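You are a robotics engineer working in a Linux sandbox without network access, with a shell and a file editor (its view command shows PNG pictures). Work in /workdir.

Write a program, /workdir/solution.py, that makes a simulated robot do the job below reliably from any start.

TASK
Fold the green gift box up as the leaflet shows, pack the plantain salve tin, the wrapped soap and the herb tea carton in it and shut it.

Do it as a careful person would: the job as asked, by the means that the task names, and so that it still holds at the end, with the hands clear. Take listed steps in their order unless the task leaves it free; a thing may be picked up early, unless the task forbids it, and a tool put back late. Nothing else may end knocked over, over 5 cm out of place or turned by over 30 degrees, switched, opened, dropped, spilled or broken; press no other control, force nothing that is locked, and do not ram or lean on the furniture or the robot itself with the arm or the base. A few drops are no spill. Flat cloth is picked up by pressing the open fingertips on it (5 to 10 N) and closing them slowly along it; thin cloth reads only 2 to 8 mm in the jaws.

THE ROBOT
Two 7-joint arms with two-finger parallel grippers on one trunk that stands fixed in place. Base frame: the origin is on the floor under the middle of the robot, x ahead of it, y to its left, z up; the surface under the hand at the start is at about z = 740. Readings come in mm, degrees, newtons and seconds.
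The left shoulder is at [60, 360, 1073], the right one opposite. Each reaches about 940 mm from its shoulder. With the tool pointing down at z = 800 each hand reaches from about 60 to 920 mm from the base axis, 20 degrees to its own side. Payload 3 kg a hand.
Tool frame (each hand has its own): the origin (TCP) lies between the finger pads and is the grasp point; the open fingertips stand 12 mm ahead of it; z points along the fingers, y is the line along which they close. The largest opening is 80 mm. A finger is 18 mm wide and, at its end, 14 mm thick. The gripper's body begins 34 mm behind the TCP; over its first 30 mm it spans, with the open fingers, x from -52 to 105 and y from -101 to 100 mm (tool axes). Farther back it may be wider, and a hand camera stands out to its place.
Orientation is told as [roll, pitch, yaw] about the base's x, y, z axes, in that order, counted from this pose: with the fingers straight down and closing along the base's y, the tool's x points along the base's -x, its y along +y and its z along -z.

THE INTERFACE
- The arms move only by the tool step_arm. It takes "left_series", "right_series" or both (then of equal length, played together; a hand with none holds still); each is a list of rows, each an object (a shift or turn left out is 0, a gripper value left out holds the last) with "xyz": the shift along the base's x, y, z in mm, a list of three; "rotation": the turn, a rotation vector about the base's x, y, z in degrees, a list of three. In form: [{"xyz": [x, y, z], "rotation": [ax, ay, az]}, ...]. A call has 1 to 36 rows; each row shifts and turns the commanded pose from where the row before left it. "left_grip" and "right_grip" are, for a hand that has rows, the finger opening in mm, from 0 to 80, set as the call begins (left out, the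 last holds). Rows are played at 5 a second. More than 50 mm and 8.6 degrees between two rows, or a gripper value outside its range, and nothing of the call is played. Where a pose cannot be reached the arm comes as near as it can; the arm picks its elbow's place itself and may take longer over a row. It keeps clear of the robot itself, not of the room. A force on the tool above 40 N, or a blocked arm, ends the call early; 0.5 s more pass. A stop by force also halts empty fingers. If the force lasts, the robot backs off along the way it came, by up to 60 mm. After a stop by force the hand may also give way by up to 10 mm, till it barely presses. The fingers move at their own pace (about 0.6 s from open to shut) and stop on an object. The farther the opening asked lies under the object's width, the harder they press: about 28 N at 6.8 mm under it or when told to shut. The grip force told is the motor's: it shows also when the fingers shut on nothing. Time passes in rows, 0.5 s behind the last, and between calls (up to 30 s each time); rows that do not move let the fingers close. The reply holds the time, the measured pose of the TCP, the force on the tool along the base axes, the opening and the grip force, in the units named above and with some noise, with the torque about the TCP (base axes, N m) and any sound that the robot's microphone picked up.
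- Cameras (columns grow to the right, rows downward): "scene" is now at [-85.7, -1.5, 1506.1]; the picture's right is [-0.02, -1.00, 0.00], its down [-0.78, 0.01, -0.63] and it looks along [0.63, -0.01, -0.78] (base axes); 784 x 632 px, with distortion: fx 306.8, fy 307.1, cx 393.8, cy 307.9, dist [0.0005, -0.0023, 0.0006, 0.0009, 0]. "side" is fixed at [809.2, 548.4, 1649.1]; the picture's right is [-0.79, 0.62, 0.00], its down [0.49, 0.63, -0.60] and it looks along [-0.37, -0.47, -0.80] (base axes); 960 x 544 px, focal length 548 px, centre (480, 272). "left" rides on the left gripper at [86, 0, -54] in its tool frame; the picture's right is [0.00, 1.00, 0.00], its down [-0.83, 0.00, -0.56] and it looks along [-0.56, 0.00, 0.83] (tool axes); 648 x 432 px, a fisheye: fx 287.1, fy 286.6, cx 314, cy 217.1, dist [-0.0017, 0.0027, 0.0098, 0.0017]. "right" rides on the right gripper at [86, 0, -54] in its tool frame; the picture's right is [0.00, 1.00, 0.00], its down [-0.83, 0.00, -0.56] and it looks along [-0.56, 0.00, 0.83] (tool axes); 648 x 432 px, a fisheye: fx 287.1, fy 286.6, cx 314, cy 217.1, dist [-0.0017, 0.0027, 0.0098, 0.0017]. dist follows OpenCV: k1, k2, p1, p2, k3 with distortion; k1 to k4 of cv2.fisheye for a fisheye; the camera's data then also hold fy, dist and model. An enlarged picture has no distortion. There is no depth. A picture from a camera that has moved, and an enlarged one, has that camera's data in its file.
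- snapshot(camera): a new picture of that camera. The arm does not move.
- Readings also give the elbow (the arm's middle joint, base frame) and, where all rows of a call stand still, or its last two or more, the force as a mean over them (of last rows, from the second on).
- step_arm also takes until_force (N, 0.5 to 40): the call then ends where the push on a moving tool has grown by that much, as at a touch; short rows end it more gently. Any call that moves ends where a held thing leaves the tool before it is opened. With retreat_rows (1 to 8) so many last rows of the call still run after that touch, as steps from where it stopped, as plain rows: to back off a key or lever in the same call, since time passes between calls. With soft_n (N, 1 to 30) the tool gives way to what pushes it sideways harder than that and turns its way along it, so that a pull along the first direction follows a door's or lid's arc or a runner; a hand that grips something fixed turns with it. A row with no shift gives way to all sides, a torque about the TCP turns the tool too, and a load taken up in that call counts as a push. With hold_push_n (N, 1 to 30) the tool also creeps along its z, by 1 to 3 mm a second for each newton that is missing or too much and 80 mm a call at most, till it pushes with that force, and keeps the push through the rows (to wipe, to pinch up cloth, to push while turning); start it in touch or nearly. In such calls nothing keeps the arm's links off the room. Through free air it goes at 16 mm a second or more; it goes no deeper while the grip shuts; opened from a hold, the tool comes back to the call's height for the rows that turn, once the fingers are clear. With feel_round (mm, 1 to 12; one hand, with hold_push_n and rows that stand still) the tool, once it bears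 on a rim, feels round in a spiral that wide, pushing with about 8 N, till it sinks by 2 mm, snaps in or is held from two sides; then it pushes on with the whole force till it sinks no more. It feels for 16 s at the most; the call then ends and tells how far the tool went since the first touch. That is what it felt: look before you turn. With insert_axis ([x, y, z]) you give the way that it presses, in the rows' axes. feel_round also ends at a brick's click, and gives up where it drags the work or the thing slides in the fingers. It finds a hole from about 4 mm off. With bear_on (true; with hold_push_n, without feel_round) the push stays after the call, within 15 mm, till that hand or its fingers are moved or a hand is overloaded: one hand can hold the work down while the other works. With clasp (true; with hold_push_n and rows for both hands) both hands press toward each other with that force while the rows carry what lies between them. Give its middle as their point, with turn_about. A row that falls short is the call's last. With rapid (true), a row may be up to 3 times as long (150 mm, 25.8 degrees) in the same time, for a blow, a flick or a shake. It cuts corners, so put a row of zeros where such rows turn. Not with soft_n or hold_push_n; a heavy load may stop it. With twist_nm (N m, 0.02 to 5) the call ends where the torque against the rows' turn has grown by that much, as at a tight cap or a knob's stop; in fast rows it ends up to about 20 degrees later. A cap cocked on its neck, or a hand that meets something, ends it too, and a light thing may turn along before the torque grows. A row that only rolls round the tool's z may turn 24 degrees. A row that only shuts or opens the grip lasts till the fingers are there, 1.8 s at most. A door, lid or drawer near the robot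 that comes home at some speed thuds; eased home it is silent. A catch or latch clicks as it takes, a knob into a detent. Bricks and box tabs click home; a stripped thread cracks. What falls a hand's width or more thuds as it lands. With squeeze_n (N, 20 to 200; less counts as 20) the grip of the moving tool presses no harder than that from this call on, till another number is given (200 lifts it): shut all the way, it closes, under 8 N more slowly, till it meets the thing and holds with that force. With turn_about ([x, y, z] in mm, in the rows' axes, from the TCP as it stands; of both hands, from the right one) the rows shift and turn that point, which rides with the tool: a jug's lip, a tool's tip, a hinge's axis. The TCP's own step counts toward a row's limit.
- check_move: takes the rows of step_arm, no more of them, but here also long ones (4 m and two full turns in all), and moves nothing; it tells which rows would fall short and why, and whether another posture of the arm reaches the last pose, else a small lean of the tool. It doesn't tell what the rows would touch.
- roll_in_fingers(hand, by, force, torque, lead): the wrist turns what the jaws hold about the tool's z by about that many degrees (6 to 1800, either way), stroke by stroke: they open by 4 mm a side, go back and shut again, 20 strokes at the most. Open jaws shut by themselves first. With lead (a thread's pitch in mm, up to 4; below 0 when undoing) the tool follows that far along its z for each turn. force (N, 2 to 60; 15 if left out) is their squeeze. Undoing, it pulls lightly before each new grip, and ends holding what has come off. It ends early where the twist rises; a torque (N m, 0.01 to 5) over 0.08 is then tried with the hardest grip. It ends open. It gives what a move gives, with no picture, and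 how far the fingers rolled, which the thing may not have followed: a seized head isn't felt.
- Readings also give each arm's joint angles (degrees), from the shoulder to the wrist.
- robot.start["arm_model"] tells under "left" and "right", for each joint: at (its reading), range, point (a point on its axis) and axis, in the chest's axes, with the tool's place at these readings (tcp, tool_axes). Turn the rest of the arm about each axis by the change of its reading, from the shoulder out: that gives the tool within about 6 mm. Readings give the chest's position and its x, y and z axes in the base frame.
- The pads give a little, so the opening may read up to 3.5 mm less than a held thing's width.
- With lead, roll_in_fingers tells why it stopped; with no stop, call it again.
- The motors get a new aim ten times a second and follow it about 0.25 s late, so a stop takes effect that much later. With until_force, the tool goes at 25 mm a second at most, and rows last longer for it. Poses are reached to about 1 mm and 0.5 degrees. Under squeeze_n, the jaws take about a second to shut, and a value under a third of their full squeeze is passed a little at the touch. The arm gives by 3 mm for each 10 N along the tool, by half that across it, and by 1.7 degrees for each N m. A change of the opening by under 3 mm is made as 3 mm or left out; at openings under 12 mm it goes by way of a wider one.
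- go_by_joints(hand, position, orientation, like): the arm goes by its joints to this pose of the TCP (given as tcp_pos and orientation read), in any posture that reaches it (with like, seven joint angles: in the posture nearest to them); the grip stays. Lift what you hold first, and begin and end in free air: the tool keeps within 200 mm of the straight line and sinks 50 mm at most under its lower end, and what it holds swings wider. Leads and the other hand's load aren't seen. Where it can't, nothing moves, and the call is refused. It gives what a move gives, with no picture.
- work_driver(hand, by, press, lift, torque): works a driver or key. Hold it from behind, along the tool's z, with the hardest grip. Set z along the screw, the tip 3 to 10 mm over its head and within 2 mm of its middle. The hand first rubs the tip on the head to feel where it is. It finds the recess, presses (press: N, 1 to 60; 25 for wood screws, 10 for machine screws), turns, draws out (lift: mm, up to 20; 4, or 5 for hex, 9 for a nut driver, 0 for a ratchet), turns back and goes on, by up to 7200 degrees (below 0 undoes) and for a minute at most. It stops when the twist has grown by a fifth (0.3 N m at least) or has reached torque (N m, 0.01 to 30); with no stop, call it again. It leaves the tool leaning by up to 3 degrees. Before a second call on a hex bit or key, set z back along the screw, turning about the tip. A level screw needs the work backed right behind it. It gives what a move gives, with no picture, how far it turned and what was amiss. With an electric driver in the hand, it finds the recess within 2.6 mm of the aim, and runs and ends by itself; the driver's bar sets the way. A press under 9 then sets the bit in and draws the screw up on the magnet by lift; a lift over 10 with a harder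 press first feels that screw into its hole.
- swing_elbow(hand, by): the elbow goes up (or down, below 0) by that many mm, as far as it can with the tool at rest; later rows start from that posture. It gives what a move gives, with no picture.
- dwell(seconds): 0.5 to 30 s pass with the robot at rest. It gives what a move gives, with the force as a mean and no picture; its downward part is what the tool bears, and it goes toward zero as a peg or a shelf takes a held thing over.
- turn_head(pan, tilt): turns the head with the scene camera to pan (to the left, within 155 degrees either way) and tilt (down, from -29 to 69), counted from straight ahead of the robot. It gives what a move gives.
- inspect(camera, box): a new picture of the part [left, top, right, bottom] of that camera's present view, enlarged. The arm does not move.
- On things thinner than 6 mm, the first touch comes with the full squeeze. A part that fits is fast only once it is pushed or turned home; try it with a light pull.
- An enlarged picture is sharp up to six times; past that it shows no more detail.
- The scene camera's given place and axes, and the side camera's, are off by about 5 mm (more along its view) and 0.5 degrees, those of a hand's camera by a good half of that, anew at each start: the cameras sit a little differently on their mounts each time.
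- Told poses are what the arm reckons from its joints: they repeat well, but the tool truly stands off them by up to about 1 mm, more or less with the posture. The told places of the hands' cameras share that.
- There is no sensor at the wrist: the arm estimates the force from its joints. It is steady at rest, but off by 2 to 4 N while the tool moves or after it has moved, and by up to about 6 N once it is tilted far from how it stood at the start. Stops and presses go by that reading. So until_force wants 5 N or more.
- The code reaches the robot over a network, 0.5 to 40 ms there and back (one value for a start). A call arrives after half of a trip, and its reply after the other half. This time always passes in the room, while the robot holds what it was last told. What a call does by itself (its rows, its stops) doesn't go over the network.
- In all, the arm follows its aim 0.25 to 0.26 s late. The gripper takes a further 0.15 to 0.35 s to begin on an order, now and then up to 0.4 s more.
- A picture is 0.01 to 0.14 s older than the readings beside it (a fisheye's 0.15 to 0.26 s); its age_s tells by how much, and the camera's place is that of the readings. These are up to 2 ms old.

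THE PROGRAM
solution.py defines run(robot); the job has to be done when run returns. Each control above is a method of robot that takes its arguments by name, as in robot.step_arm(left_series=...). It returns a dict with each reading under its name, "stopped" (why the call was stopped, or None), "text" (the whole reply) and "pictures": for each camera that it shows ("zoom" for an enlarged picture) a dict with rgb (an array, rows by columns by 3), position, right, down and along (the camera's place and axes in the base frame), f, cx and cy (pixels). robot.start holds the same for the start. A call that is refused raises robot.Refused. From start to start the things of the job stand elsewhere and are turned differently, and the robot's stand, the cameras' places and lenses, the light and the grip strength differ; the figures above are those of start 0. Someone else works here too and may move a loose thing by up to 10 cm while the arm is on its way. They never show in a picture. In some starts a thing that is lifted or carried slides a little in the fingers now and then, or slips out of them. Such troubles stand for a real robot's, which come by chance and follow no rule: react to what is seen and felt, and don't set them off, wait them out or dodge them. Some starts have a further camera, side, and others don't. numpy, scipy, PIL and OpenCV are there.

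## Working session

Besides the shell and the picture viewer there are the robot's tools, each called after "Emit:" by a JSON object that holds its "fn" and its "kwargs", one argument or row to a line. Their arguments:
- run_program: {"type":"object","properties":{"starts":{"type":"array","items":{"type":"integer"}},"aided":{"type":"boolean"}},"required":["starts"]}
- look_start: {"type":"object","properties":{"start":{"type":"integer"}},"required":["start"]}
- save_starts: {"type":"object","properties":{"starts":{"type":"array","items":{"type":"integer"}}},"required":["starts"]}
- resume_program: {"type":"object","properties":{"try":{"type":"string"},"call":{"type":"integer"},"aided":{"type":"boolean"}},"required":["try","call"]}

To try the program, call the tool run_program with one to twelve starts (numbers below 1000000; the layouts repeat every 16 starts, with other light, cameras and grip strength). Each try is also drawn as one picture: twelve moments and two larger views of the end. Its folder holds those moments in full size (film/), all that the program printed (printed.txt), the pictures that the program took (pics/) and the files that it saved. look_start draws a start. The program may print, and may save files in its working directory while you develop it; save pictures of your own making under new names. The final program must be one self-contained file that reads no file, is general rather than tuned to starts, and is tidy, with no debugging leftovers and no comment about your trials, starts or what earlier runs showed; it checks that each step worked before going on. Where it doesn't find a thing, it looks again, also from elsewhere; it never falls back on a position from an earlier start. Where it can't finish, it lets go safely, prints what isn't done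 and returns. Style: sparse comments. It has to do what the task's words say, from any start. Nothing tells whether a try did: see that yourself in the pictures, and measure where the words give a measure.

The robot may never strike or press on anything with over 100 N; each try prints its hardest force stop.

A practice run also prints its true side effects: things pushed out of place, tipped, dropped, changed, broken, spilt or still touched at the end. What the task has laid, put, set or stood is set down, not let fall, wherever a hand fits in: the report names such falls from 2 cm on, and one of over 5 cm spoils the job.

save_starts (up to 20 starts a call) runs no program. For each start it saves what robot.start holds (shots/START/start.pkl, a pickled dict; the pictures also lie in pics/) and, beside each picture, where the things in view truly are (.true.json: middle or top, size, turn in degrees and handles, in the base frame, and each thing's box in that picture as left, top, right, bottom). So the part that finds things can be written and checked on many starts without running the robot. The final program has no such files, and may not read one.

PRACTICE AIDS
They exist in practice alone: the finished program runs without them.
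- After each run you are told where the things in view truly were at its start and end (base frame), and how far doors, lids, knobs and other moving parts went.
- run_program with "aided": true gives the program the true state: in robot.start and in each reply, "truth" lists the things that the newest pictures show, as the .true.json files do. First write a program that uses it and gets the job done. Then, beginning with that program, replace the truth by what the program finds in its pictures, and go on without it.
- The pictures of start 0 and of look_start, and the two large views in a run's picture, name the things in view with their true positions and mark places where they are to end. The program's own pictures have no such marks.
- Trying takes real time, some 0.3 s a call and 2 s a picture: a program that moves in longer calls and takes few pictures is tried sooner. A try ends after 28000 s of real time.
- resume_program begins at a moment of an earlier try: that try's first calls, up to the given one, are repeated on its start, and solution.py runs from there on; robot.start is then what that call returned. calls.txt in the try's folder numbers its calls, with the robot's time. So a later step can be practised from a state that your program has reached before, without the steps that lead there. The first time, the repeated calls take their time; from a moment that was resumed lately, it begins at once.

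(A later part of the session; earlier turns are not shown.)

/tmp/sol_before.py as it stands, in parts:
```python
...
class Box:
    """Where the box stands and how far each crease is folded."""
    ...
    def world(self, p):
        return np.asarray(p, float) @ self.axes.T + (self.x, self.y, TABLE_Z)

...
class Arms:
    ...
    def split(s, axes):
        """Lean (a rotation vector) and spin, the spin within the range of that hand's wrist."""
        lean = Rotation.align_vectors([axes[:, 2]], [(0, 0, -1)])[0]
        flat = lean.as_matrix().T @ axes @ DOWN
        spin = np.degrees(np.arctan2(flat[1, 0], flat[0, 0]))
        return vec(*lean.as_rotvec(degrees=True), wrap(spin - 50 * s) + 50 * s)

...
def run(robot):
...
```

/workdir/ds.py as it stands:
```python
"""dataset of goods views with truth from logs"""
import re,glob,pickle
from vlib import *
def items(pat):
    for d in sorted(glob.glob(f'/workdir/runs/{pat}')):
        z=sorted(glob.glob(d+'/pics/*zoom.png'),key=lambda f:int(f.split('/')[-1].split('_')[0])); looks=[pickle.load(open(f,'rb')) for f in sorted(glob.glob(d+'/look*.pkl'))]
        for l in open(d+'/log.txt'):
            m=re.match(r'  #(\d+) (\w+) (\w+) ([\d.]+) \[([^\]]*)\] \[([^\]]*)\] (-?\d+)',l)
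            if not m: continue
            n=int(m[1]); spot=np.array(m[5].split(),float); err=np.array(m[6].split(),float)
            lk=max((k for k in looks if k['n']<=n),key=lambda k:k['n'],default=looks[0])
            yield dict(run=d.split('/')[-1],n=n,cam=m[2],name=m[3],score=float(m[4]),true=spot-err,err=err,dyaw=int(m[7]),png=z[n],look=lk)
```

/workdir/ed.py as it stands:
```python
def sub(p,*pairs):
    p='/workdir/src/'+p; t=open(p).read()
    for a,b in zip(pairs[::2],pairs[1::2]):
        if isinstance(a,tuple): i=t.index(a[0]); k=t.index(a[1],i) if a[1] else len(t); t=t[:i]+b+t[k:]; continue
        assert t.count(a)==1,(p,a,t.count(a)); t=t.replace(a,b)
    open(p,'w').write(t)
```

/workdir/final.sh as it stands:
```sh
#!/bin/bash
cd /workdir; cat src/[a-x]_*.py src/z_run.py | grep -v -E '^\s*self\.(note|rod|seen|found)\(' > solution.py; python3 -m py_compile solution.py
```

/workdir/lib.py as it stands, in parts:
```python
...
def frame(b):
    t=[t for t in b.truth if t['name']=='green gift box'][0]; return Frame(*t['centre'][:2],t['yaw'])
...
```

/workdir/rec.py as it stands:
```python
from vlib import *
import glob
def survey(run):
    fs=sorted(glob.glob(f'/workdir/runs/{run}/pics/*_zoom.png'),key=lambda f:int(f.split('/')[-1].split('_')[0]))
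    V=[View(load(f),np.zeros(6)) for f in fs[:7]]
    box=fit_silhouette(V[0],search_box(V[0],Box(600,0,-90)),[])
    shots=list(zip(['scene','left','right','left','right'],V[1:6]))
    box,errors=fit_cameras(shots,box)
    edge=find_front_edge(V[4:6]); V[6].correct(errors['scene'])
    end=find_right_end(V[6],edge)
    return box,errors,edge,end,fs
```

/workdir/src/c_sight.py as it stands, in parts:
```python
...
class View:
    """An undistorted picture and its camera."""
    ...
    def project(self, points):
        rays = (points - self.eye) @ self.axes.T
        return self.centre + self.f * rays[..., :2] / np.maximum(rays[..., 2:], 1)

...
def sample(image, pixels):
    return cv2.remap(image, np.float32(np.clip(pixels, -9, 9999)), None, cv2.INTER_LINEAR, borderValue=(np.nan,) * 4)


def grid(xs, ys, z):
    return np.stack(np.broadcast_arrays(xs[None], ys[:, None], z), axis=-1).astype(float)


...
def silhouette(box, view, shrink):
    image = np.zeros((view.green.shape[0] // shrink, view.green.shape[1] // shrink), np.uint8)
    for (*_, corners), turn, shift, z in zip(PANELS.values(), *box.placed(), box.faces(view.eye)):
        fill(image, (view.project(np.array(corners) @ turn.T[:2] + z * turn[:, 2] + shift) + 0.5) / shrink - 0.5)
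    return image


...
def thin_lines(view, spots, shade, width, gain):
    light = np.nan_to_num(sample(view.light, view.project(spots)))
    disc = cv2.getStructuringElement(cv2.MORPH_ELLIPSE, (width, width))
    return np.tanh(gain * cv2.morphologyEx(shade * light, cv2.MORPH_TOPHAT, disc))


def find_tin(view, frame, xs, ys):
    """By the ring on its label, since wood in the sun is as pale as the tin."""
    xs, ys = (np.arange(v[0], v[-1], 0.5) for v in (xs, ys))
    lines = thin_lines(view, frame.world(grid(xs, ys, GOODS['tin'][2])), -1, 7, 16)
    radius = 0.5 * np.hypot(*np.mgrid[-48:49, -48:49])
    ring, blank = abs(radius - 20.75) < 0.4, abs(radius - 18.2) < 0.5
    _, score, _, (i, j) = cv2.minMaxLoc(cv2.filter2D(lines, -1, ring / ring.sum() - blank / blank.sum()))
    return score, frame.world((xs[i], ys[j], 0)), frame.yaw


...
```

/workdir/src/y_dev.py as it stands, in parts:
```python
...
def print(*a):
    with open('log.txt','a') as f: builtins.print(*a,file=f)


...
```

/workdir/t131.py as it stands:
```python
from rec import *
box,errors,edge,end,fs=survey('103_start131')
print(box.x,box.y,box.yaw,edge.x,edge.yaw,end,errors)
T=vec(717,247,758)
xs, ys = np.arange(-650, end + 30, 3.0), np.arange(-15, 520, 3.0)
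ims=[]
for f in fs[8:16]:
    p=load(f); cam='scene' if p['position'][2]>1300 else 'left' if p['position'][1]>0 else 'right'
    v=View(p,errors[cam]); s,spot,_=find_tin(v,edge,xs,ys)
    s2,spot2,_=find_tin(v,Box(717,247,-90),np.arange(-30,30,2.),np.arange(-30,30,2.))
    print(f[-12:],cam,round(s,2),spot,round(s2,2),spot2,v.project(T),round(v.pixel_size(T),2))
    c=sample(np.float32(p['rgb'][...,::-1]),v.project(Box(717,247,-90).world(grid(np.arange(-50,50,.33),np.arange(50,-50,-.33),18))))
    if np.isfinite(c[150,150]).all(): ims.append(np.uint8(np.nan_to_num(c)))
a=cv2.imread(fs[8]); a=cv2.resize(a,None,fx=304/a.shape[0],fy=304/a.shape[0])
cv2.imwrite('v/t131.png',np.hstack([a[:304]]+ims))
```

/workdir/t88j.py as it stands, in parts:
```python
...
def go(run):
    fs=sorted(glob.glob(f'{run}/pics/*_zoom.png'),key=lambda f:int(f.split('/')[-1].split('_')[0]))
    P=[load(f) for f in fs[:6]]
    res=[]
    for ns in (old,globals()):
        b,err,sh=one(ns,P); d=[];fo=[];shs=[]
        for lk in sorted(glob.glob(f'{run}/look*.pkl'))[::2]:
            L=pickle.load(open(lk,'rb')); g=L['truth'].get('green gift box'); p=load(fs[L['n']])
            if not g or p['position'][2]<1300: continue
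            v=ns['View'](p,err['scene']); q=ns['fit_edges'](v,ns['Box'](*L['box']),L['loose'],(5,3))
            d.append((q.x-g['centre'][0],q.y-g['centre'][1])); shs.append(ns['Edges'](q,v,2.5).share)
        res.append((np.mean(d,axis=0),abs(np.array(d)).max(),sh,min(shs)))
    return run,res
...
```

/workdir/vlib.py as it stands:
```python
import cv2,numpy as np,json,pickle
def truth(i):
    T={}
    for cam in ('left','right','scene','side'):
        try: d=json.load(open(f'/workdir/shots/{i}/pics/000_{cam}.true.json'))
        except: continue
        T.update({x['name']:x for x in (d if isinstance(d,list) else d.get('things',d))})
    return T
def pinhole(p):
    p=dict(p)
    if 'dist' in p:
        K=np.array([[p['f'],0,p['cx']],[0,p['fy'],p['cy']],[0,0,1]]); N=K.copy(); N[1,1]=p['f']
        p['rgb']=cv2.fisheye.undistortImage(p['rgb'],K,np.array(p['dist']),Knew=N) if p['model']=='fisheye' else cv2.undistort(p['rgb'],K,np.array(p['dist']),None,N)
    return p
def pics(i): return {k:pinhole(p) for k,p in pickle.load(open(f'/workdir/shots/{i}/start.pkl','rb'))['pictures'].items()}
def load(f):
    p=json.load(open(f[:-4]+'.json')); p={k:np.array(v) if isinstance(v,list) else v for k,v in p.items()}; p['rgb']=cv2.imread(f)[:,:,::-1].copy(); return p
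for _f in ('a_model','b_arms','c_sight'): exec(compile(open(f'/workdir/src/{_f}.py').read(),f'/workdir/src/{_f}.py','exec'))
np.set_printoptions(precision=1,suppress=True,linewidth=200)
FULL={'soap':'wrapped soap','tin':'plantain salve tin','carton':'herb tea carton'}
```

View /workdir/v/t131.png

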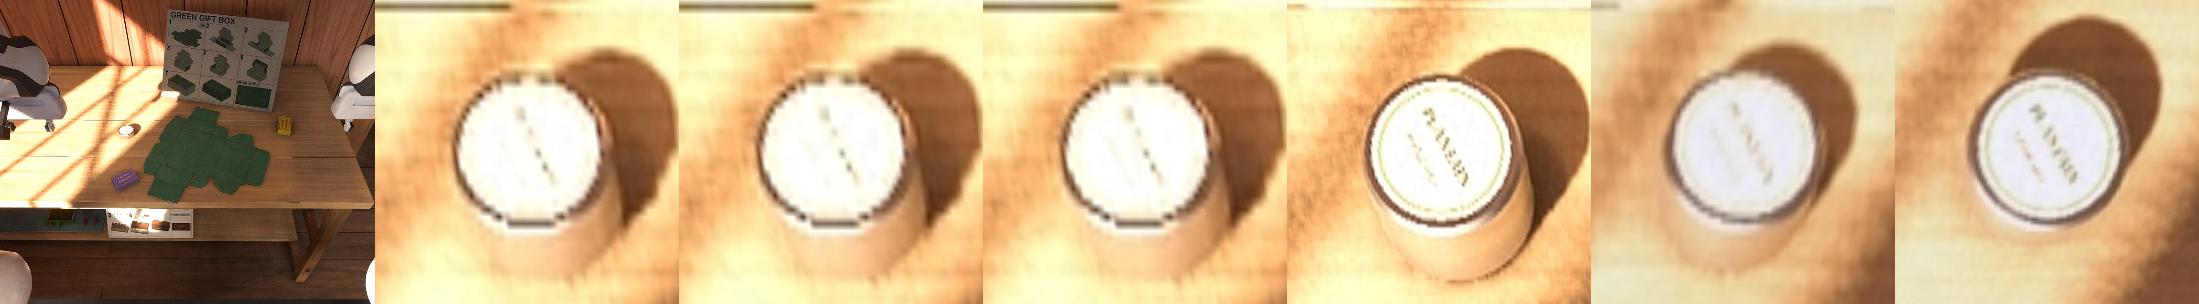

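```bash
cd /workdir && ls shots | sort -n | tr '\n' ' ' && cat > t131b.py <<'E'
from rec import *
from ds import items
from multiprocessing import Pool
cv2.setNumThreads(1)
def ring(r,w):
    radius = 0.5 * np.hypot(*np.mgrid[-56:57, -56:57]); m=abs(radius-r)<w; return m/m.sum()
def maps(v,frame,xs,ys):
    xs, ys = (np.arange(a[0], a[-1], 0.5) for a in (xs, ys)); P=frame.world(grid(xs, ys, 18))
    A=thin_lines(v,P,-1,7,16); B=thin_lines(v,P,-1,13,4)
    return P,[cv2.filter2D(A,-1,ring(20.75,.4)-ring(18.2,.5)),cv2.filter2D(A,-1,ring(24.75,.4)-ring(18.2,.5)),cv2.filter2D(B,-1,ring(24.75,.4)-ring(18.2,.5)),cv2.filter2D(B,-1,ring(25.25,.4)-ring(18.2,.5))]
def ev(v,frame,xs,ys,true):
    P,M=maps(v,frame,xs,ys); d=np.linalg.norm(P[...,:2]-true,axis=2); out=[]
    for m in M:
        k=np.where(d<25,m,-9).argmax(); out.append((m.flat[k],d.flat[k],m[d>=25].max()))
    return np.array(out)
def over(run):
    try: box,errors,edge,end,fs=survey(run)
    except Exception as e: return []
    t=np.array(truth(int(run.split('start')[1])%16)[FULL['tin']]['centre'][:2])
    R=[]
    for f in fs[8:9]+(fs[11:12]+fs[14:16] if run=='103_start131' else []):
        p=load(f); cam='scene' if p['position'][2]>1300 else 'left'
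        R.append((run,f,cam,ev(View(p,errors[cam]),edge,np.arange(-650,end+30,3.),np.arange(-15,520,3.),t)))
    return R
def close(it):
    v=View(load(it['png']),it['look']['errors'][it['cam']]); A=np.arange(-150,150,2.)
    return [(it['run'],it['png'],'close',ev(v,Box(*it['true'],-90),A,A,it['true']))]
if __name__=='__main__':
    runs=[r[5:] for k in ('086','095','101','102','103','088','094') for r in sorted(glob.glob(f'runs/{k}_*'))]
    its=[i for k in ('082','083','085','088','094','100') for i in items(k+'_*') if i['name']=='tin' and i['cam']!='scene']
    with Pool(2) as p: R=sum(p.map(over,runs,1),[])+sum(p.map(close,its),[])
    pickle.dump(R,open('v/tin.pkl','wb')); print(len(R))
E
OMP_NUM_THREADS=1 timeout 570 python3 t131b.py; cat > t131c.py <<'E'
import pickle,numpy as np
np.set_printoptions(precision=2,suppress=True,linewidth=200)
R=pickle.load(open('v/tin.pkl','rb'))
for r in R:
    if '131' in r[0]: print(r[2],r[3].ravel())
for cam in ('scene','close'):
    A=np.array([r[3] for r in R if r[2]==cam]); print(cam,len(A))
    for k in range(A.shape[1]):
        ok=A[:,k,0]>.47
        print(k,'score',np.percentile(A[:,k,0],(0,5,25,50,100)),'err',np.percentile(A[ok,k,1],(50,95,100)),'false',np.percentile(A[:,k,2],(50,90,97,100)))
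E
python3 t131c.py
```

```text
0 1 2 3 4 5 6 7 8 9 10 11 12 13 14 15 198
scene [0.3  3.55 0.29 0.55 1.61 0.27 0.44 1.17 0.32 0.43 1.61 0.31]
scene [0.34 3.48 0.27 0.86 0.49 0.26 0.74 0.49 0.34 0.6  1.61 0.33]
left [0.3  4.1  0.2  0.53 2.38 0.19 0.46 2.38 0.15 0.47 2.62 0.14]
left [0.34 4.38 0.2  0.66 1.52 0.2  0.6  1.52 0.19 0.58 1.94 0.17]
scene 82
0 score [0.08 0.12 0.21 0.26 0.66] err [1.09 1.85 1.85] false [0.27 0.3  0.32 0.35]
1 score [0.1  0.13 0.28 0.44 0.87] err [1.48 2.47 2.69] false [0.26 0.29 0.29 0.3 ]
2 score [0.05 0.09 0.18 0.31 0.74] err [1.51 2.35 2.37] false [0.3  0.34 0.35 0.35]
3 score [0.04 0.09 0.18 0.3  0.6 ] err [1.74 2.45 2.46] false [0.29 0.33 0.34 0.35]
close 113
0 score [0.8  0.84 0.9  0.94 0.99] err [ 1.    2.09 24.05] false [0.21 0.27 0.33 0.48]
1 score [0.21 0.29 0.52 0.81 0.98] err [ 1.    2.24 24.05] false [0.2  0.24 0.31 0.44]
2 score [0.15 0.21 0.32 0.62 0.86] err [ 1.12  2.08 24.05] false [0.15 0.2  0.23 0.4 ]
3 score [0.14 0.19 0.31 0.49 0.79] err [ 1.    2.05 24.05] false [0.15 0.2  0.23 0.38]
```

Emit:
{"fn": "save_starts", "kwargs": {
  "starts": [1000,1001,1002,1003,1004,1005,1006,1007,1008,1009,1010,1011,1012,1013,1014,1015,1016,1017,1018,1019]
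}}

```text
shots/1000: start.pkl, pics/000_scene.true.json, pics/000_right.true.json, pics/000_left.true.json, pics/000_side.true.json
shots/1001: start.pkl, pics/000_scene.true.json, pics/000_right.true.json, pics/000_left.true.json, pics/000_side.true.json
shots/1002: start.pkl, pics/000_scene.true.json, pics/000_right.true.json, pics/000_left.true.json, pics/000_side.true.json
shots/1003: start.pkl, pics/000_scene.true.json, pics/000_right.true.json, pics/000_left.true.json, pics/000_side.true.json
shots/1004: start.pkl, pics/000_scene.true.json, pics/000_right.true.json, pics/000_left.true.json, pics/000_side.true.json
shots/1005: start.pkl, pics/000_scene.true.json, pics/000_right.true.json, pics/000_left.true.json, pics/000_side.true.json
shots/1006: start.pkl, pics/000_scene.true.json, pics/000_right.true.json, pics/000_left.true.json, pics/000_side.true.json
shots/1007: start.pkl, pics/000_scene.true.json, pics/000_right.true.json, pics/000_left.true.json, pics/000_side.true.json
shots/1008: start.pkl, pics/000_scene.true.json, pics/000_right.true.json, pics/000_left.true.json, pics/000_side.true.json
shots/1009: start.pkl, pics/000_scene.true.json, pics/000_right.true.json, pics/000_left.true.json, pics/000_side.true.json
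shots/1010: start.pkl, pics/000_scene.true.json, pics/000_right.true.json, pics/000_left.true.json, pics/000_side.true.json
shots/1011: start.pkl, pics/000_scene.true.json, pics/000_right.true.json, pics/000_left.true.json, pics/000_side.true.json
shots/1012: start.pkl, pics/000_scene.true.json, pics/000_right.true.json, pics/000_left.true.json, pics/000_side.true.json
shots/1013: start.pkl, pics/000_scene.true.json, pics/000_right.true.json, pics/000_left.true.json, pics/000_side.true.json
shots/1014: start.pkl, pics/000_scene.true.json, pics/000_right.true.json, pics/000_left.true.json, pics/000_side.true.json
shots/1015: start.pkl, pics/000_scene.true.json, pics/000_right.true.json, pics/000_left.true.json, pics/000_side.true.json
shots/1016: start.pkl, pics/000_scene.true.json, pics/000_right.true.json, pics/000_left.true.json, pics/000_side.true.json
shots/1017: start.pkl, pics/000_scene.true.json, pics/000_right.true.json, pics/000_left.true.json, pics/000_side.true.json
shots/1018: start.pkl, pics/000_scene.true.json, pics/000_right.true.json, pics/000_left.true.json, pics/000_side.true.json
shots/1019: start.pkl, pics/000_scene.true.json, pics/000_right.true.json, pics/000_left.true.json, pics/000_side.true.json
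```

```bash
cd /workdir && cat > e1.py <<'E'
from ed import sub
sub('c_sight.py','''"""By the ring on its label, since wood in the sun is as pale as the tin."""''','''"""By the ring on its label, or in glare by its rim, since wood in the sun is as pale as the tin."""''')
sub('c_sight.py','''    radius = 0.5 * np.hypot(*np.mgrid[-48:49, -48:49])
    ring, blank = abs(radius - 20.75) < 0.4, abs(radius - 18.2) < 0.5
    _, score, _, (i, j) = cv2.minMaxLoc(cv2.filter2D(lines, -1, ring / ring.sum() - blank / blank.sum()))
''','''    circles = [abs(0.5 * np.hypot(*np.mgrid[-52:53, -52:53]) - radius) < 0.4 for radius in (18.2, 20.75, 24.75)]
    plain, ring, rim = (cv2.filter2D(lines, -1, circle / circle.sum()) for circle in circles)
    _, score, _, (i, j) = cv2.minMaxLoc(np.maximum(ring, rim) - plain)
''')
E
python3 e1.py && ./final.sh && python3 t131.py | tail -8
```

```text
021_zoom.png scene 0.55 [717.7 245.5 740. ] 0.56 [717.5 245.5 740. ] [262.7 271.8] 1.62
022_zoom.png scene 0.55 [717.7 245.5 740. ] 0.55 [717.5 245.5 740. ] [262.7 271.8] 1.62
023_zoom.png scene 0.55 [717.7 245.5 740. ] 0.55 [717.5 245.5 740. ] [262.7 271.8] 1.62
024_zoom.png scene 0.86 [717.2 246.5 740. ] 0.85 [717.5 246.5 740. ] [580.1 220.9] 0.73
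025_zoom.png scene 0.33 [717.2 247.  740. ] 0.33 [717.5 247.  740. ] [ -1.6 209.5] 0.69
026_zoom.png scene 0.29 [ 763.9 -296.4  740. ] 0.0 [687. 277. 740.] [-525.2  214.2] 0.73
029_zoom.png left 0.53 [719.2 246.  740. ] 0.56 [719. 246. 740.] [262.1 487.7] 1.41
033_zoom.png left 0.67 [718.2 246.  740. ] 0.67 [719. 246. 740.] [245.6 387. ] 1.1
```

Emit:
{"fn": "save_starts", "kwargs": {
  "starts": [1020,1021,1022,1023,1024,1025,1026,1027,1028,1029,1030,1031,1032,1033,1034,1035,1036,1037,1038,1039]
}}

```text
shots/1020: start.pkl, pics/000_scene.true.json, pics/000_right.true.json, pics/000_left.true.json, pics/000_side.true.json
shots/1021: start.pkl, pics/000_scene.true.json, pics/000_right.true.json, pics/000_left.true.json, pics/000_side.true.json
shots/1022: start.pkl, pics/000_scene.true.json, pics/000_right.true.json, pics/000_left.true.json, pics/000_side.true.json
shots/1023: start.pkl, pics/000_scene.true.json, pics/000_right.true.json, pics/000_left.true.json, pics/000_side.true.json
shots/1024: start.pkl, pics/000_scene.true.json, pics/000_right.true.json, pics/000_left.true.json, pics/000_side.true.json
shots/1025: start.pkl, pics/000_scene.true.json, pics/000_right.true.json, pics/000_left.true.json, pics/000_side.true.json
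shots/1026: start.pkl, pics/000_scene.true.json, pics/000_right.true.json, pics/000_left.true.json, pics/000_side.true.json
shots/1027: start.pkl, pics/000_scene.true.json, pics/000_right.true.json, pics/000_left.true.json, pics/000_side.true.json
shots/1028: start.pkl, pics/000_scene.true.json, pics/000_right.true.json, pics/000_left.true.json, pics/000_side.true.json
shots/1029: start.pkl, pics/000_scene.true.json, pics/000_right.true.json, pics/000_left.true.json, pics/000_side.true.json
shots/1030: start.pkl, pics/000_scene.true.json, pics/000_right.true.json, pics/000_left.true.json, pics/000_side.true.json
shots/1031: start.pkl, pics/000_scene.true.json, pics/000_right.true.json, pics/000_left.true.json, pics/000_side.true.json
shots/1032: start.pkl, pics/000_scene.true.json, pics/000_right.true.json, pics/000_left.true.json, pics/000_side.true.json
shots/1033: start.pkl, pics/000_scene.true.json, pics/000_right.true.json, pics/000_left.true.json, pics/000_side.true.json
shots/1034: start.pkl, pics/000_scene.true.json, pics/000_right.true.json, pics/000_left.true.json, pics/000_side.true.json
shots/1035: start.pkl, pics/000_scene.true.json, pics/000_right.true.json, pics/000_left.true.json, pics/000_side.true.json
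shots/1036: start.pkl, pics/000_scene.true.json, pics/000_right.true.json, pics/000_left.true.json, pics/000_side.true.json
shots/1037: start.pkl, pics/000_scene.true.json, pics/000_right.true.json, pics/000_left.true.json, pics/000_side.true.json
shots/1038: start.pkl, pics/000_scene.true.json, pics/000_right.true.json, pics/000_left.true.json, pics/000_side.true.json
shots/1039: start.pkl, pics/000_scene.true.json, pics/000_right.true.json, pics/000_left.true.json, pics/000_side.true.json
```

Emit:
{"fn": "save_starts", "kwargs": {
  "starts": [1040,1041,1042,1043,1044,1045,1046,1047,1048,1049,1050,1051,1052,1053,1054,1055,1056,1057,1058,1059]
}}

```text
shots/1040: start.pkl, pics/000_scene.true.json, pics/000_right.true.json, pics/000_left.true.json, pics/000_side.true.json
shots/1041: start.pkl, pics/000_scene.true.json, pics/000_right.true.json, pics/000_left.true.json, pics/000_side.true.json
shots/1042: start.pkl, pics/000_scene.true.json, pics/000_right.true.json, pics/000_left.true.json, pics/000_side.true.json
shots/1043: start.pkl, pics/000_scene.true.json, pics/000_right.true.json, pics/000_left.true.json, pics/000_side.true.json
shots/1044: start.pkl, pics/000_scene.true.json, pics/000_right.true.json, pics/000_left.true.json, pics/000_side.true.json
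shots/1045: start.pkl, pics/000_scene.true.json, pics/000_right.true.json, pics/000_left.true.json, pics/000_side.true.json
shots/1046: start.pkl, pics/000_scene.true.json, pics/000_right.true.json, pics/000_left.true.json, pics/000_side.true.json
shots/1047: start.pkl, pics/000_scene.true.json, pics/000_right.true.json, pics/000_left.true.json, pics/000_side.true.json
shots/1048: start.pkl, pics/000_scene.true.json, pics/000_right.true.json, pics/000_left.true.json, pics/000_side.true.json
shots/1049: start.pkl, pics/000_scene.true.json, pics/000_right.true.json, pics/000_left.true.json, pics/000_side.true.json
shots/1050: start.pkl, pics/000_scene.true.json, pics/000_right.true.json, pics/000_left.true.json, pics/000_side.true.json
shots/1051: start.pkl, pics/000_scene.true.json, pics/000_right.true.json, pics/000_left.true.json, pics/000_side.true.json
shots/1052: start.pkl, pics/000_scene.true.json, pics/000_right.true.json, pics/000_left.true.json, pics/000_side.true.json
shots/1053: start.pkl, pics/000_scene.true.json, pics/000_right.true.json, pics/000_left.true.json, pics/000_side.true.json
shots/1054: start.pkl, pics/000_scene.true.json, pics/000_right.true.json, pics/000_left.true.json, pics/000_side.true.json
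shots/1055: start.pkl, pics/000_scene.true.json, pics/000_right.true.json, pics/000_left.true.json, pics/000_side.true.json
shots/1056: start.pkl, pics/000_scene.true.json, pics/000_right.true.json, pics/000_left.true.json, pics/000_side.true.json
shots/1057: start.pkl, pics/000_scene.true.json, pics/000_right.true.json, pics/000_left.true.json, pics/000_side.true.json
shots/1058: start.pkl, pics/000_scene.true.json, pics/000_right.true.json, pics/000_left.true.json, pics/000_side.true.json
shots/1059: start.pkl, pics/000_scene.true.json, pics/000_right.true.json, pics/000_left.true.json, pics/000_side.true.json
```

Emit:
{"fn": "save_starts", "kwargs": {
  "starts": [1060,1061,1062,1063,1064,1065,1066,1067,1068,1069,1070,1071,1072,1073,1074,1075,1076,1077,1078,1079]
}}

```text
shots/1060: start.pkl, pics/000_scene.true.json, pics/000_right.true.json, pics/000_left.true.json, pics/000_side.true.json
shots/1061: start.pkl, pics/000_scene.true.json, pics/000_right.true.json, pics/000_left.true.json, pics/000_side.true.json
shots/1062: start.pkl, pics/000_scene.true.json, pics/000_right.true.json, pics/000_left.true.json, pics/000_side.true.json
shots/1063: start.pkl, pics/000_scene.true.json, pics/000_right.true.json, pics/000_left.true.json, pics/000_side.true.json
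shots/1064: start.pkl, pics/000_scene.true.json, pics/000_right.true.json, pics/000_left.true.json, pics/000_side.true.json
shots/1065: start.pkl, pics/000_scene.true.json, pics/000_right.true.json, pics/000_left.true.json, pics/000_side.true.json
shots/1066: start.pkl, pics/000_scene.true.json, pics/000_right.true.json, pics/000_left.true.json, pics/000_side.true.json
shots/1067: start.pkl, pics/000_scene.true.json, pics/000_right.true.json, pics/000_left.true.json, pics/000_side.true.json
shots/1068: start.pkl, pics/000_scene.true.json, pics/000_right.true.json, pics/000_left.true.json, pics/000_side.true.json
shots/1069: start.pkl, pics/000_scene.true.json, pics/000_right.true.json, pics/000_left.true.json, pics/000_side.true.json
shots/1070: start.pkl, pics/000_scene.true.json, pics/000_right.true.json, pics/000_left.true.json, pics/000_side.true.json
shots/1071: start.pkl, pics/000_scene.true.json, pics/000_right.true.json, pics/000_left.true.json, pics/000_side.true.json
shots/1072: start.pkl, pics/000_scene.true.json, pics/000_right.true.json, pics/000_left.true.json, pics/000_side.true.json
shots/1073: start.pkl, pics/000_scene.true.json, pics/000_right.true.json, pics/000_left.true.json, pics/000_side.true.json
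shots/1074: start.pkl, pics/000_scene.true.json, pics/000_right.true.json, pics/000_left.true.json, pics/000_side.true.json
shots/1075: start.pkl, pics/000_scene.true.json, pics/000_right.true.json, pics/000_left.true.json, pics/000_side.true.json
shots/1076: start.pkl, pics/000_scene.true.json, pics/000_right.true.json, pics/000_left.true.json, pics/000_side.true.json
shots/1077: start.pkl, pics/000_scene.true.json, pics/000_right.true.json, pics/000_left.true.json, pics/000_side.true.json
shots/1078: start.pkl, pics/000_scene.true.json, pics/000_right.true.json, pics/000_left.true.json, pics/000_side.true.json
shots/1079: start.pkl, pics/000_scene.true.json, pics/000_right.true.json, pics/000_left.true.json, pics/000_side.true.json
```

Emit:
{"fn": "save_starts", "kwargs": {
  "starts": [1080,1081,1082,1083,1084,1085,1086,1087,1088,1089,1090,1091,1092,1093,1094,1095,1096,1097,1098,1099]
}}

```text
shots/1080: start.pkl, pics/000_scene.true.json, pics/000_right.true.json, pics/000_left.true.json, pics/000_side.true.json
shots/1081: start.pkl, pics/000_scene.true.json, pics/000_right.true.json, pics/000_left.true.json, pics/000_side.true.json
shots/1082: start.pkl, pics/000_scene.true.json, pics/000_right.true.json, pics/000_left.true.json, pics/000_side.true.json
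shots/1083: start.pkl, pics/000_scene.true.json, pics/000_right.true.json, pics/000_left.true.json, pics/000_side.true.json
shots/1084: start.pkl, pics/000_scene.true.json, pics/000_right.true.json, pics/000_left.true.json, pics/000_side.true.json
shots/1085: start.pkl, pics/000_scene.true.json, pics/000_right.true.json, pics/000_left.true.json, pics/000_side.true.json
shots/1086: start.pkl, pics/000_scene.true.json, pics/000_right.true.json, pics/000_left.true.json, pics/000_side.true.json
shots/1087: start.pkl, pics/000_scene.true.json, pics/000_right.true.json, pics/000_left.true.json, pics/000_side.true.json
shots/1088: start.pkl, pics/000_scene.true.json, pics/000_right.true.json, pics/000_left.true.json, pics/000_side.true.json
shots/1089: start.pkl, pics/000_scene.true.json, pics/000_right.true.json, pics/000_left.true.json, pics/000_side.true.json
shots/1090: start.pkl, pics/000_scene.true.json, pics/000_right.true.json, pics/000_left.true.json, pics/000_side.true.json
shots/1091: start.pkl, pics/000_scene.true.json, pics/000_right.true.json, pics/000_left.true.json, pics/000_side.true.json
shots/1092: start.pkl, pics/000_scene.true.json, pics/000_right.true.json, pics/000_left.true.json, pics/000_side.true.json
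shots/1093: start.pkl, pics/000_scene.true.json, pics/000_right.true.json, pics/000_left.true.json, pics/000_side.true.json
shots/1094: start.pkl, pics/000_scene.true.json, pics/000_right.true.json, pics/000_left.true.json, pics/000_side.true.json
shots/1095: start.pkl, pics/000_scene.true.json, pics/000_right.true.json, pics/000_left.true.json, pics/000_side.true.json
shots/1096: start.pkl, pics/000_scene.true.json, pics/000_right.true.json, pics/000_left.true.json, pics/000_side.true.json
shots/1097: start.pkl, pics/000_scene.true.json, pics/000_right.true.json, pics/000_left.true.json, pics/000_side.true.json
shots/1098: start.pkl, pics/000_scene.true.json, pics/000_right.true.json, pics/000_left.true.json, pics/000_side.true.json
shots/1099: start.pkl, pics/000_scene.true.json, pics/000_right.true.json, pics/000_left.true.json, pics/000_side.true.json
```

```bash
cd /workdir && cat > sun.py <<'E'
from vlib import *
R=[]
for i in range(1000,1100):
    p=pics(i)['scene']; v=View(p,np.zeros(6)); T=truth(i); rgb=np.float32(p['rgb'])
    def patch(c,r): return sample(rgb,v.project(grid(c[0]+np.linspace(-r[0],r[0],15),c[1]+np.linspace(-r[1],r[1],15),c[2])))
    g={n:np.median(patch((*T[FULL[n]]['centre'][:2],758),(14,14)),axis=(0,1)) for n in FULL if FULL[n] in T}
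    b=T['green gift box']; B=Box(*b['centre'][:2],b['yaw']); s=cv2.erode(silhouette(B,v,1),np.ones((5,5),np.uint8))>0
    work=(patch((520,0,740),(90,130))[...,1]>215).mean(); left=(patch((620,330,740),(120,80))[...,1]>215).mean(); right=(patch((540,-380,740),(50,60))[...,1]>215).mean()
    R.append((i,work,left,right,g['tin'][2],g['soap'][0],g['carton'][1],np.median(rgb[s][:,1]),(v.green[s]>0).mean()))
R=np.array(R); np.save('v/sun.npy',R)
for k,n in enumerate('work left right tin soap carton card'.split(),1):
    o=np.argsort(-R[:,k]); print(n,[(int(R[j,0]),round(float(R[j,k]),2)) for j in o[:7]],'low',[(int(R[j,0]),round(float(R[j,k]),2)) for j in o[-2:]])
o=np.argsort(R[:,8]); print('green',[(int(R[j,0]),round(float(R[j,8]),2)) for j in o[:10]])
E
python3 sun.py
```

```text
work [(1055, 0.12), (1071, 0.07), (1011, 0.04), (1020, 0.04), (1043, 0.03), (1032, 0.03), (1065, 0.03)] low [(1098, 0.0), (1099, 0.0)]
left [(1097, 0.3), (1093, 0.1), (1065, 0.04), (1099, 0.04), (1045, 0.01), (1000, 0.0), (1002, 0.0)] low [(1096, 0.0), (1098, 0.0)]
right [(1038, 0.04), (1023, 0.02), (1086, 0.01), (1020, 0.0), (1004, 0.0), (1005, 0.0), (1002, 0.0)] low [(1098, 0.0), (1099, 0.0)]
tin [(1097, 243.9), (1099, 210.98), (1046, 190.45), (1045, 180.28), (1032, 164.73), (1014, 157.28), (1090, 153.09)] low [(1016, 62.5), (1063, 61.52)]
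soap [(1097, 229.38), (1033, 195.19), (1045, 187.07), (1046, 183.75), (1081, 164.18), (1099, 158.12), (1032, 155.97)] low [(1063, 80.53), (1005, 79.53)]
carton [(1020, 191.55), (1095, 170.82), (1073, 169.95), (1079, 168.7), (1063, 146.17), (1046, 139.59), (1098, 139.2)] low [(1007, 53.62), (1099, 46.66)]
card [(1032, 128.0), (1065, 125.0), (1062, 116.0), (1011, 114.0), (1090, 113.0), (1055, 109.0), (1057, 105.0)] low [(1000, 47.0), (1034, 43.0)]
green [(1052, 0.89), (1016, 0.92), (1087, 0.94), (1047, 0.94), (1066, 0.95), (1045, 0.95), (1026, 0.95), (1089, 0.95), (1042, 0.95), (1017, 0.95)]
```

Emit:
{"fn": "run_program", "kwargs": {
  "starts": [131,1097,1055,1071,1011,1020,1032,1065,1099,1046,1052,1033]
}}

```text
start 131: the program ran to its end; ended at 1079 s after 605 calls; force stops 0; side effects: none; picture: runs/109_start131/film.png
truly, at the start (base frame, mm): green gift box middle [644.0, 37.0, 741.0], turned 161.0 degrees; plantain salve tin middle [717.0, 247.0, 749.0], turned -151.0 degrees; green gift box inside top [643.0, 34.0, 743.0], turned 161.0 degrees; wrapped soap middle [510.0, 221.0, 749.0], turned 127.0 degrees; herb tea carton middle [749.0, -297.0, 749.0], turned 168.0 degrees; green gift box right front ear middle [564.0, 150.0, 741.0], turned to -0.0 degrees (shut 90.0, open 0.0); green gift box right wall top middle [499.0, 88.0, 741.0], turned to 0.0 degrees (shut 90.0, open 0.0); green gift box front wall middle [671.0, 114.0, 741.0], turned to 0.0 degrees (shut 90.0, open 0.0); green gift box right outer wall middle [529.0, 78.0, 741.0], turned to -0.0 degrees (shut 90.0, open 0.0); green gift box tuck flap middle [567.0, -186.0, 741.0], turned to -0.0 degrees (shut 90.0, open 0.0); green gift box right inner wall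 middle [470.0, 98.0, 741.0], turned to 0.0 degrees (shut 90.0, open 0.0); green gift box lid middle [592.0, -114.0, 741.0], turned to -0.0 degrees (shut 90.0, open 0.0); green gift box left lid wing middle [688.0, -148.0, 741.0], turned to 0.0 degrees (shut 90.0, open 0.0); green gift box right lid wing middle [494.0, -81.0, 741.0], turned to 0.0 degrees (shut 90.0, open 0.0); green gift box back wall middle [618.0, -39.0, 741.0], turned to -0.0 degrees (shut 90.0, open 0.0); green gift box left back ear middle [725.0, -75.0, 741.0], turned to 0.0 degrees (shut 90.0, open 0.0)
truly, at the end (base frame, mm): green gift box middle [519.0, 0.0, 742.0], turned -92.0 degrees; plantain salve tin middle [517.0, 0.0, 752.0], turned -153.0 degrees; green gift box inside top [523.0, -1.0, 743.0], turned -92.0 degrees; wrapped soap middle [524.0, 48.0, 752.0], turned 175.0 degrees; herb tea carton middle [520.0, -52.0, 753.0], turned -179.0 degrees; green gift box right wall top middle [517.0, -91.0, 798.0], turned to 93.8 degrees (shut 90.0, open 0.0); green gift box left wall top middle [522.0, 90.0, 798.0], turned to 94.9 degrees (shut 90.0, open 0.0); green gift box right outer wall middle [517.0, -94.0, 770.0], turned to 89.5 degrees (shut 90.0, open 0.0); green gift box left outer wall middle [522.0, 93.0, 770.0], turned to 89.6 degrees (shut 90.0, open 0.0); green gift box left front ear middle [492.0, 91.0, 769.0], turned to 89.4 degrees (shut 90.0, open 0.0); green gift box right front ear middle [487.0, -90.0, 769.0], turned to 89.4 degrees (shut 90.0, open 0.0); green gift box right inner wall middle [517.0, -87.0, 770.0], turned to 85.5 degrees (shut 90.0, open 0.0); green gift box left inner wall middle [522.0, 86.0, 770.0], turned to 85.2 degrees (shut 90.0, open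 0.0); green gift box right back ear middle [546.0, -91.0, 768.0], turned to 89.5 degrees (shut 90.0, open 0.0); green gift box right lid wing middle [518.0, -80.0, 776.0], turned to 95.6 degrees (shut 90.0, open 0.0); green gift box left lid wing middle [522.0, 79.0, 776.0], turned to 95.7 degrees (shut 90.0, open 0.0)
truly, parts that move: green gift box right front ear turns from 90 (shut) to 0 (open) degrees: -0 at the start, -14.2 to 134.1 on the way, 89.4 at the end; green gift box right wall top turns from 90 (shut) to 0 (open) degrees: 0 at the start, 0 to 95 on the way, 93.8 at the end; green gift box front wall turns from 90 (shut) to 0 (open) degrees: 0 at the start, 0 to 141.6 on the way, 89.2 at the end; green gift box right outer wall turns from 90 (shut) to 0 (open) degrees: -0 at the start, -0.7 to 90.4 on the way, 89.5 at the end; green gift box tuck flap turns from 90 (shut) to 0 (open) degrees: -0 at the start, -0 to 110.8 on the way, 88.2 at the end; green gift box right inner wall turns from 90 (shut) to 0 (open) degrees: 0 at the start, 0 to 110 on the way, 85.5 at the end; green gift box lid turns from 90 (shut) to 0 (open) degrees: -0 at the start, -0 to 91.3 on the way, 91.3 at the end; green gift box left lid wing turns from 90 (shut) to 0 (open) degrees: 0 at the start, 0 to 160.6 on the way, 95.7 at the end
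stow: a move was cut short: stopped in row 11 (left hand): the held thing left the tool; the commanded pose is now the measured one
stow: the carton is not in the fingers
The box is folded, packed and shut.

start 1097: the program ran to its end; ended at 986 s after 557 calls; force stops 0; side effects: none; picture: runs/109_start1097/film.png
truly, at the start (base frame, mm): green gift box middle [599.0, 170.0, 741.0], turned -137.0 degrees; plantain salve tin middle [524.0, 409.0, 749.0], turned -115.0 degrees; green gift box inside top [601.0, 167.0, 743.0], turned -137.0 degrees; wrapped soap middle [744.0, 419.0, 749.0], turned 59.0 degrees; herb tea carton middle [588.0, -175.0, 749.0], turned -167.0 degrees; green gift box right inner wall middle [463.0, 44.0, 741.0], turned to 0.0 degrees (shut 90.0, open 0.0); green gift box left front ear middle [627.0, 305.0, 741.0], turned to -0.0 degrees (shut 90.0, open 0.0); green gift box right wall top middle [486.0, 65.0, 741.0], turned to 0.0 degrees (shut 90.0, open 0.0); green gift box right back ear middle [570.0, 35.0, 741.0], turned to 0.0 degrees (shut 90.0, open 0.0); green gift box right outer wall middle [509.0, 87.0, 741.0], turned to -0.0 degrees (shut 90.0, open 0.0); green gift box front wall middle [544.0, 229.0, 741.0], turned to 0.0 degrees (shut 90.0, open 0.0); green gift box right lid wing middle [633.0, -18.0, 741.0], turned to 0.0 degrees (shut 90.0, open 0.0); green gift box left outer wall middle [688.0, 253.0, 741.0], turned to -0.0 degrees (shut 90.0, open 0.0); green gift box left wall top middle [711.0, 275.0, 741.0], turned to 0.0 degrees (shut 90.0, open 0.0); green gift box right front ear middle [462.0, 151.0, 741.0], turned to -0.0 degrees (shut 90.0, open 0.0); green gift box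 left inner wall middle [734.0, 296.0, 741.0], turned to 0.0 degrees (shut 90.0, open 0.0)
truly, at the end (base frame, mm): green gift box middle [534.0, 53.0, 742.0], turned -87.0 degrees; plantain salve tin middle [530.0, 54.0, 752.0], turned -116.0 degrees; green gift box inside top [538.0, 54.0, 743.0], turned -87.0 degrees; wrapped soap middle [530.0, 102.0, 752.0], turned 1.0 degrees; herb tea carton middle [539.0, 3.0, 753.0], turned -174.0 degrees; green gift box left wall top middle [528.0, 143.0, 798.0], turned to 94.9 degrees (shut 90.0, open 0.0); green gift box left outer wall middle [528.0, 147.0, 770.0], turned to 89.5 degrees (shut 90.0, open 0.0); green gift box left front ear middle [499.0, 142.0, 769.0], turned to 89.4 degrees (shut 90.0, open 0.0); green gift box left inner wall middle [529.0, 140.0, 770.0], turned to 84.6 degrees (shut 90.0, open 0.0); green gift box left lid wing middle [530.0, 133.0, 776.0], turned to 95.3 degrees (shut 90.0, open 0.0); green gift box left back ear middle [557.0, 145.0, 768.0], turned to 89.5 degrees (shut 90.0, open 0.0); green gift box lid middle [534.0, 53.0, 796.0], turned to 91.3 degrees (shut 90.0, open 0.0); green gift box front wall middle [481.0, 50.0, 770.0], turned to 89.1 degrees (shut 90.0, open 0.0); green gift box tuck flap middle [484.0, 50.0, 769.0], turned to 88.3 degrees (shut 90.0, open 0.0); green gift box right wall top middle [539.0, -37.0, 798.0], turned to 94.9 degrees (shut 90.0, open 0.0); green gift box back wall middle [586.0, 56.0, 770.0], turned to 91.3 degrees (shut 90.0, open 0.0)
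truly, parts that move: green gift box right inner wall turns from 90 (shut) to 0 (open) degrees: 0 at the start, -0.1 to 110.6 on the way, 85.3 at the end; green gift box left front ear turns from 90 (shut) to 0 (open) degrees: -0 at the start, -13.4 to 134.6 on the way, 89.4 at the end; green gift box right wall top turns from 90 (shut) to 0 (open) degrees: 0 at the start, -0.2 to 95.1 on the way, 94.9 at the end; green gift box right back ear turns from 90 (shut) to 0 (open) degrees: 0 at the start, -26.8 to 133.7 on the way, 89.4 at the end; green gift box right outer wall turns from 90 (shut) to 0 (open) degrees: -0 at the start, -0 to 90.5 on the way, 89.6 at the end; green gift box front wall turns from 90 (shut) to 0 (open) degrees: 0 at the start, 0 to 141.2 on the way, 89.1 at the end; green gift box right lid wing turns from 90 (shut) to 0 (open) degrees: 0 at the start, 0 to 157.9 on the way, 94 at the end; green gift box left outer wall turns from 90 (shut) to 0 (open) degrees: -0 at the start, -0.6 to 90.4 on the way, 89.5 at the end
set_aside: the tin is not in the fingers
The box is folded, packed and shut.

start 1055: the program ran to its end; ended at 948 s after 534 calls; force stops 2, the hardest at 40 N; side effects: none; picture: runs/109_start1055/film.png
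truly, at the start (base frame, mm): green gift box middle [611.0, -10.0, 741.0], turned -89.0 degrees; plantain salve tin middle [721.0, 208.0, 749.0], turned -94.0 degrees; green gift box inside top [615.0, -10.0, 743.0], turned -89.0 degrees; wrapped soap middle [591.0, 286.0, 749.0], turned 25.0 degrees; herb tea carton middle [736.0, -393.0, 749.0], turned -177.0 degrees; green gift box right inner wall middle [615.0, -195.0, 741.0], turned to 0.0 degrees (shut 90.0, open 0.0); green gift box right wall top middle [614.0, -164.0, 741.0], turned to 0.0 degrees (shut 90.0, open 0.0); green gift box right outer wall middle [613.0, -132.0, 741.0], turned to -0.0 degrees (shut 90.0, open 0.0); green gift box right front ear middle [534.0, -125.0, 741.0], turned to -0.0 degrees (shut 90.0, open 0.0); green gift box right back ear middle [693.0, -122.0, 741.0], turned to 0.0 degrees (shut 90.0, open 0.0); green gift box front wall middle [530.0, -12.0, 741.0], turned to -0.0 degrees (shut 90.0, open 0.0); green gift box right lid wing middle [774.0, -110.0, 741.0], turned to 0.0 degrees (shut 90.0, open 0.0); green gift box back wall middle [692.0, -9.0, 741.0], turned to -0.0 degrees (shut 90.0, open 0.0); green gift box left inner wall middle [607.0, 175.0, 741.0], turned to 0.0 degrees (shut 90.0, open 0.0); green gift box left front ear middle [529.0, 101.0, 741.0], turned to -0.0 degrees (shut 90.0, open 0.0); green gift box left wall top middle [608.0, 143.0, 741.0], turned to 0.0 degrees (shut 90.0, open 0.0)
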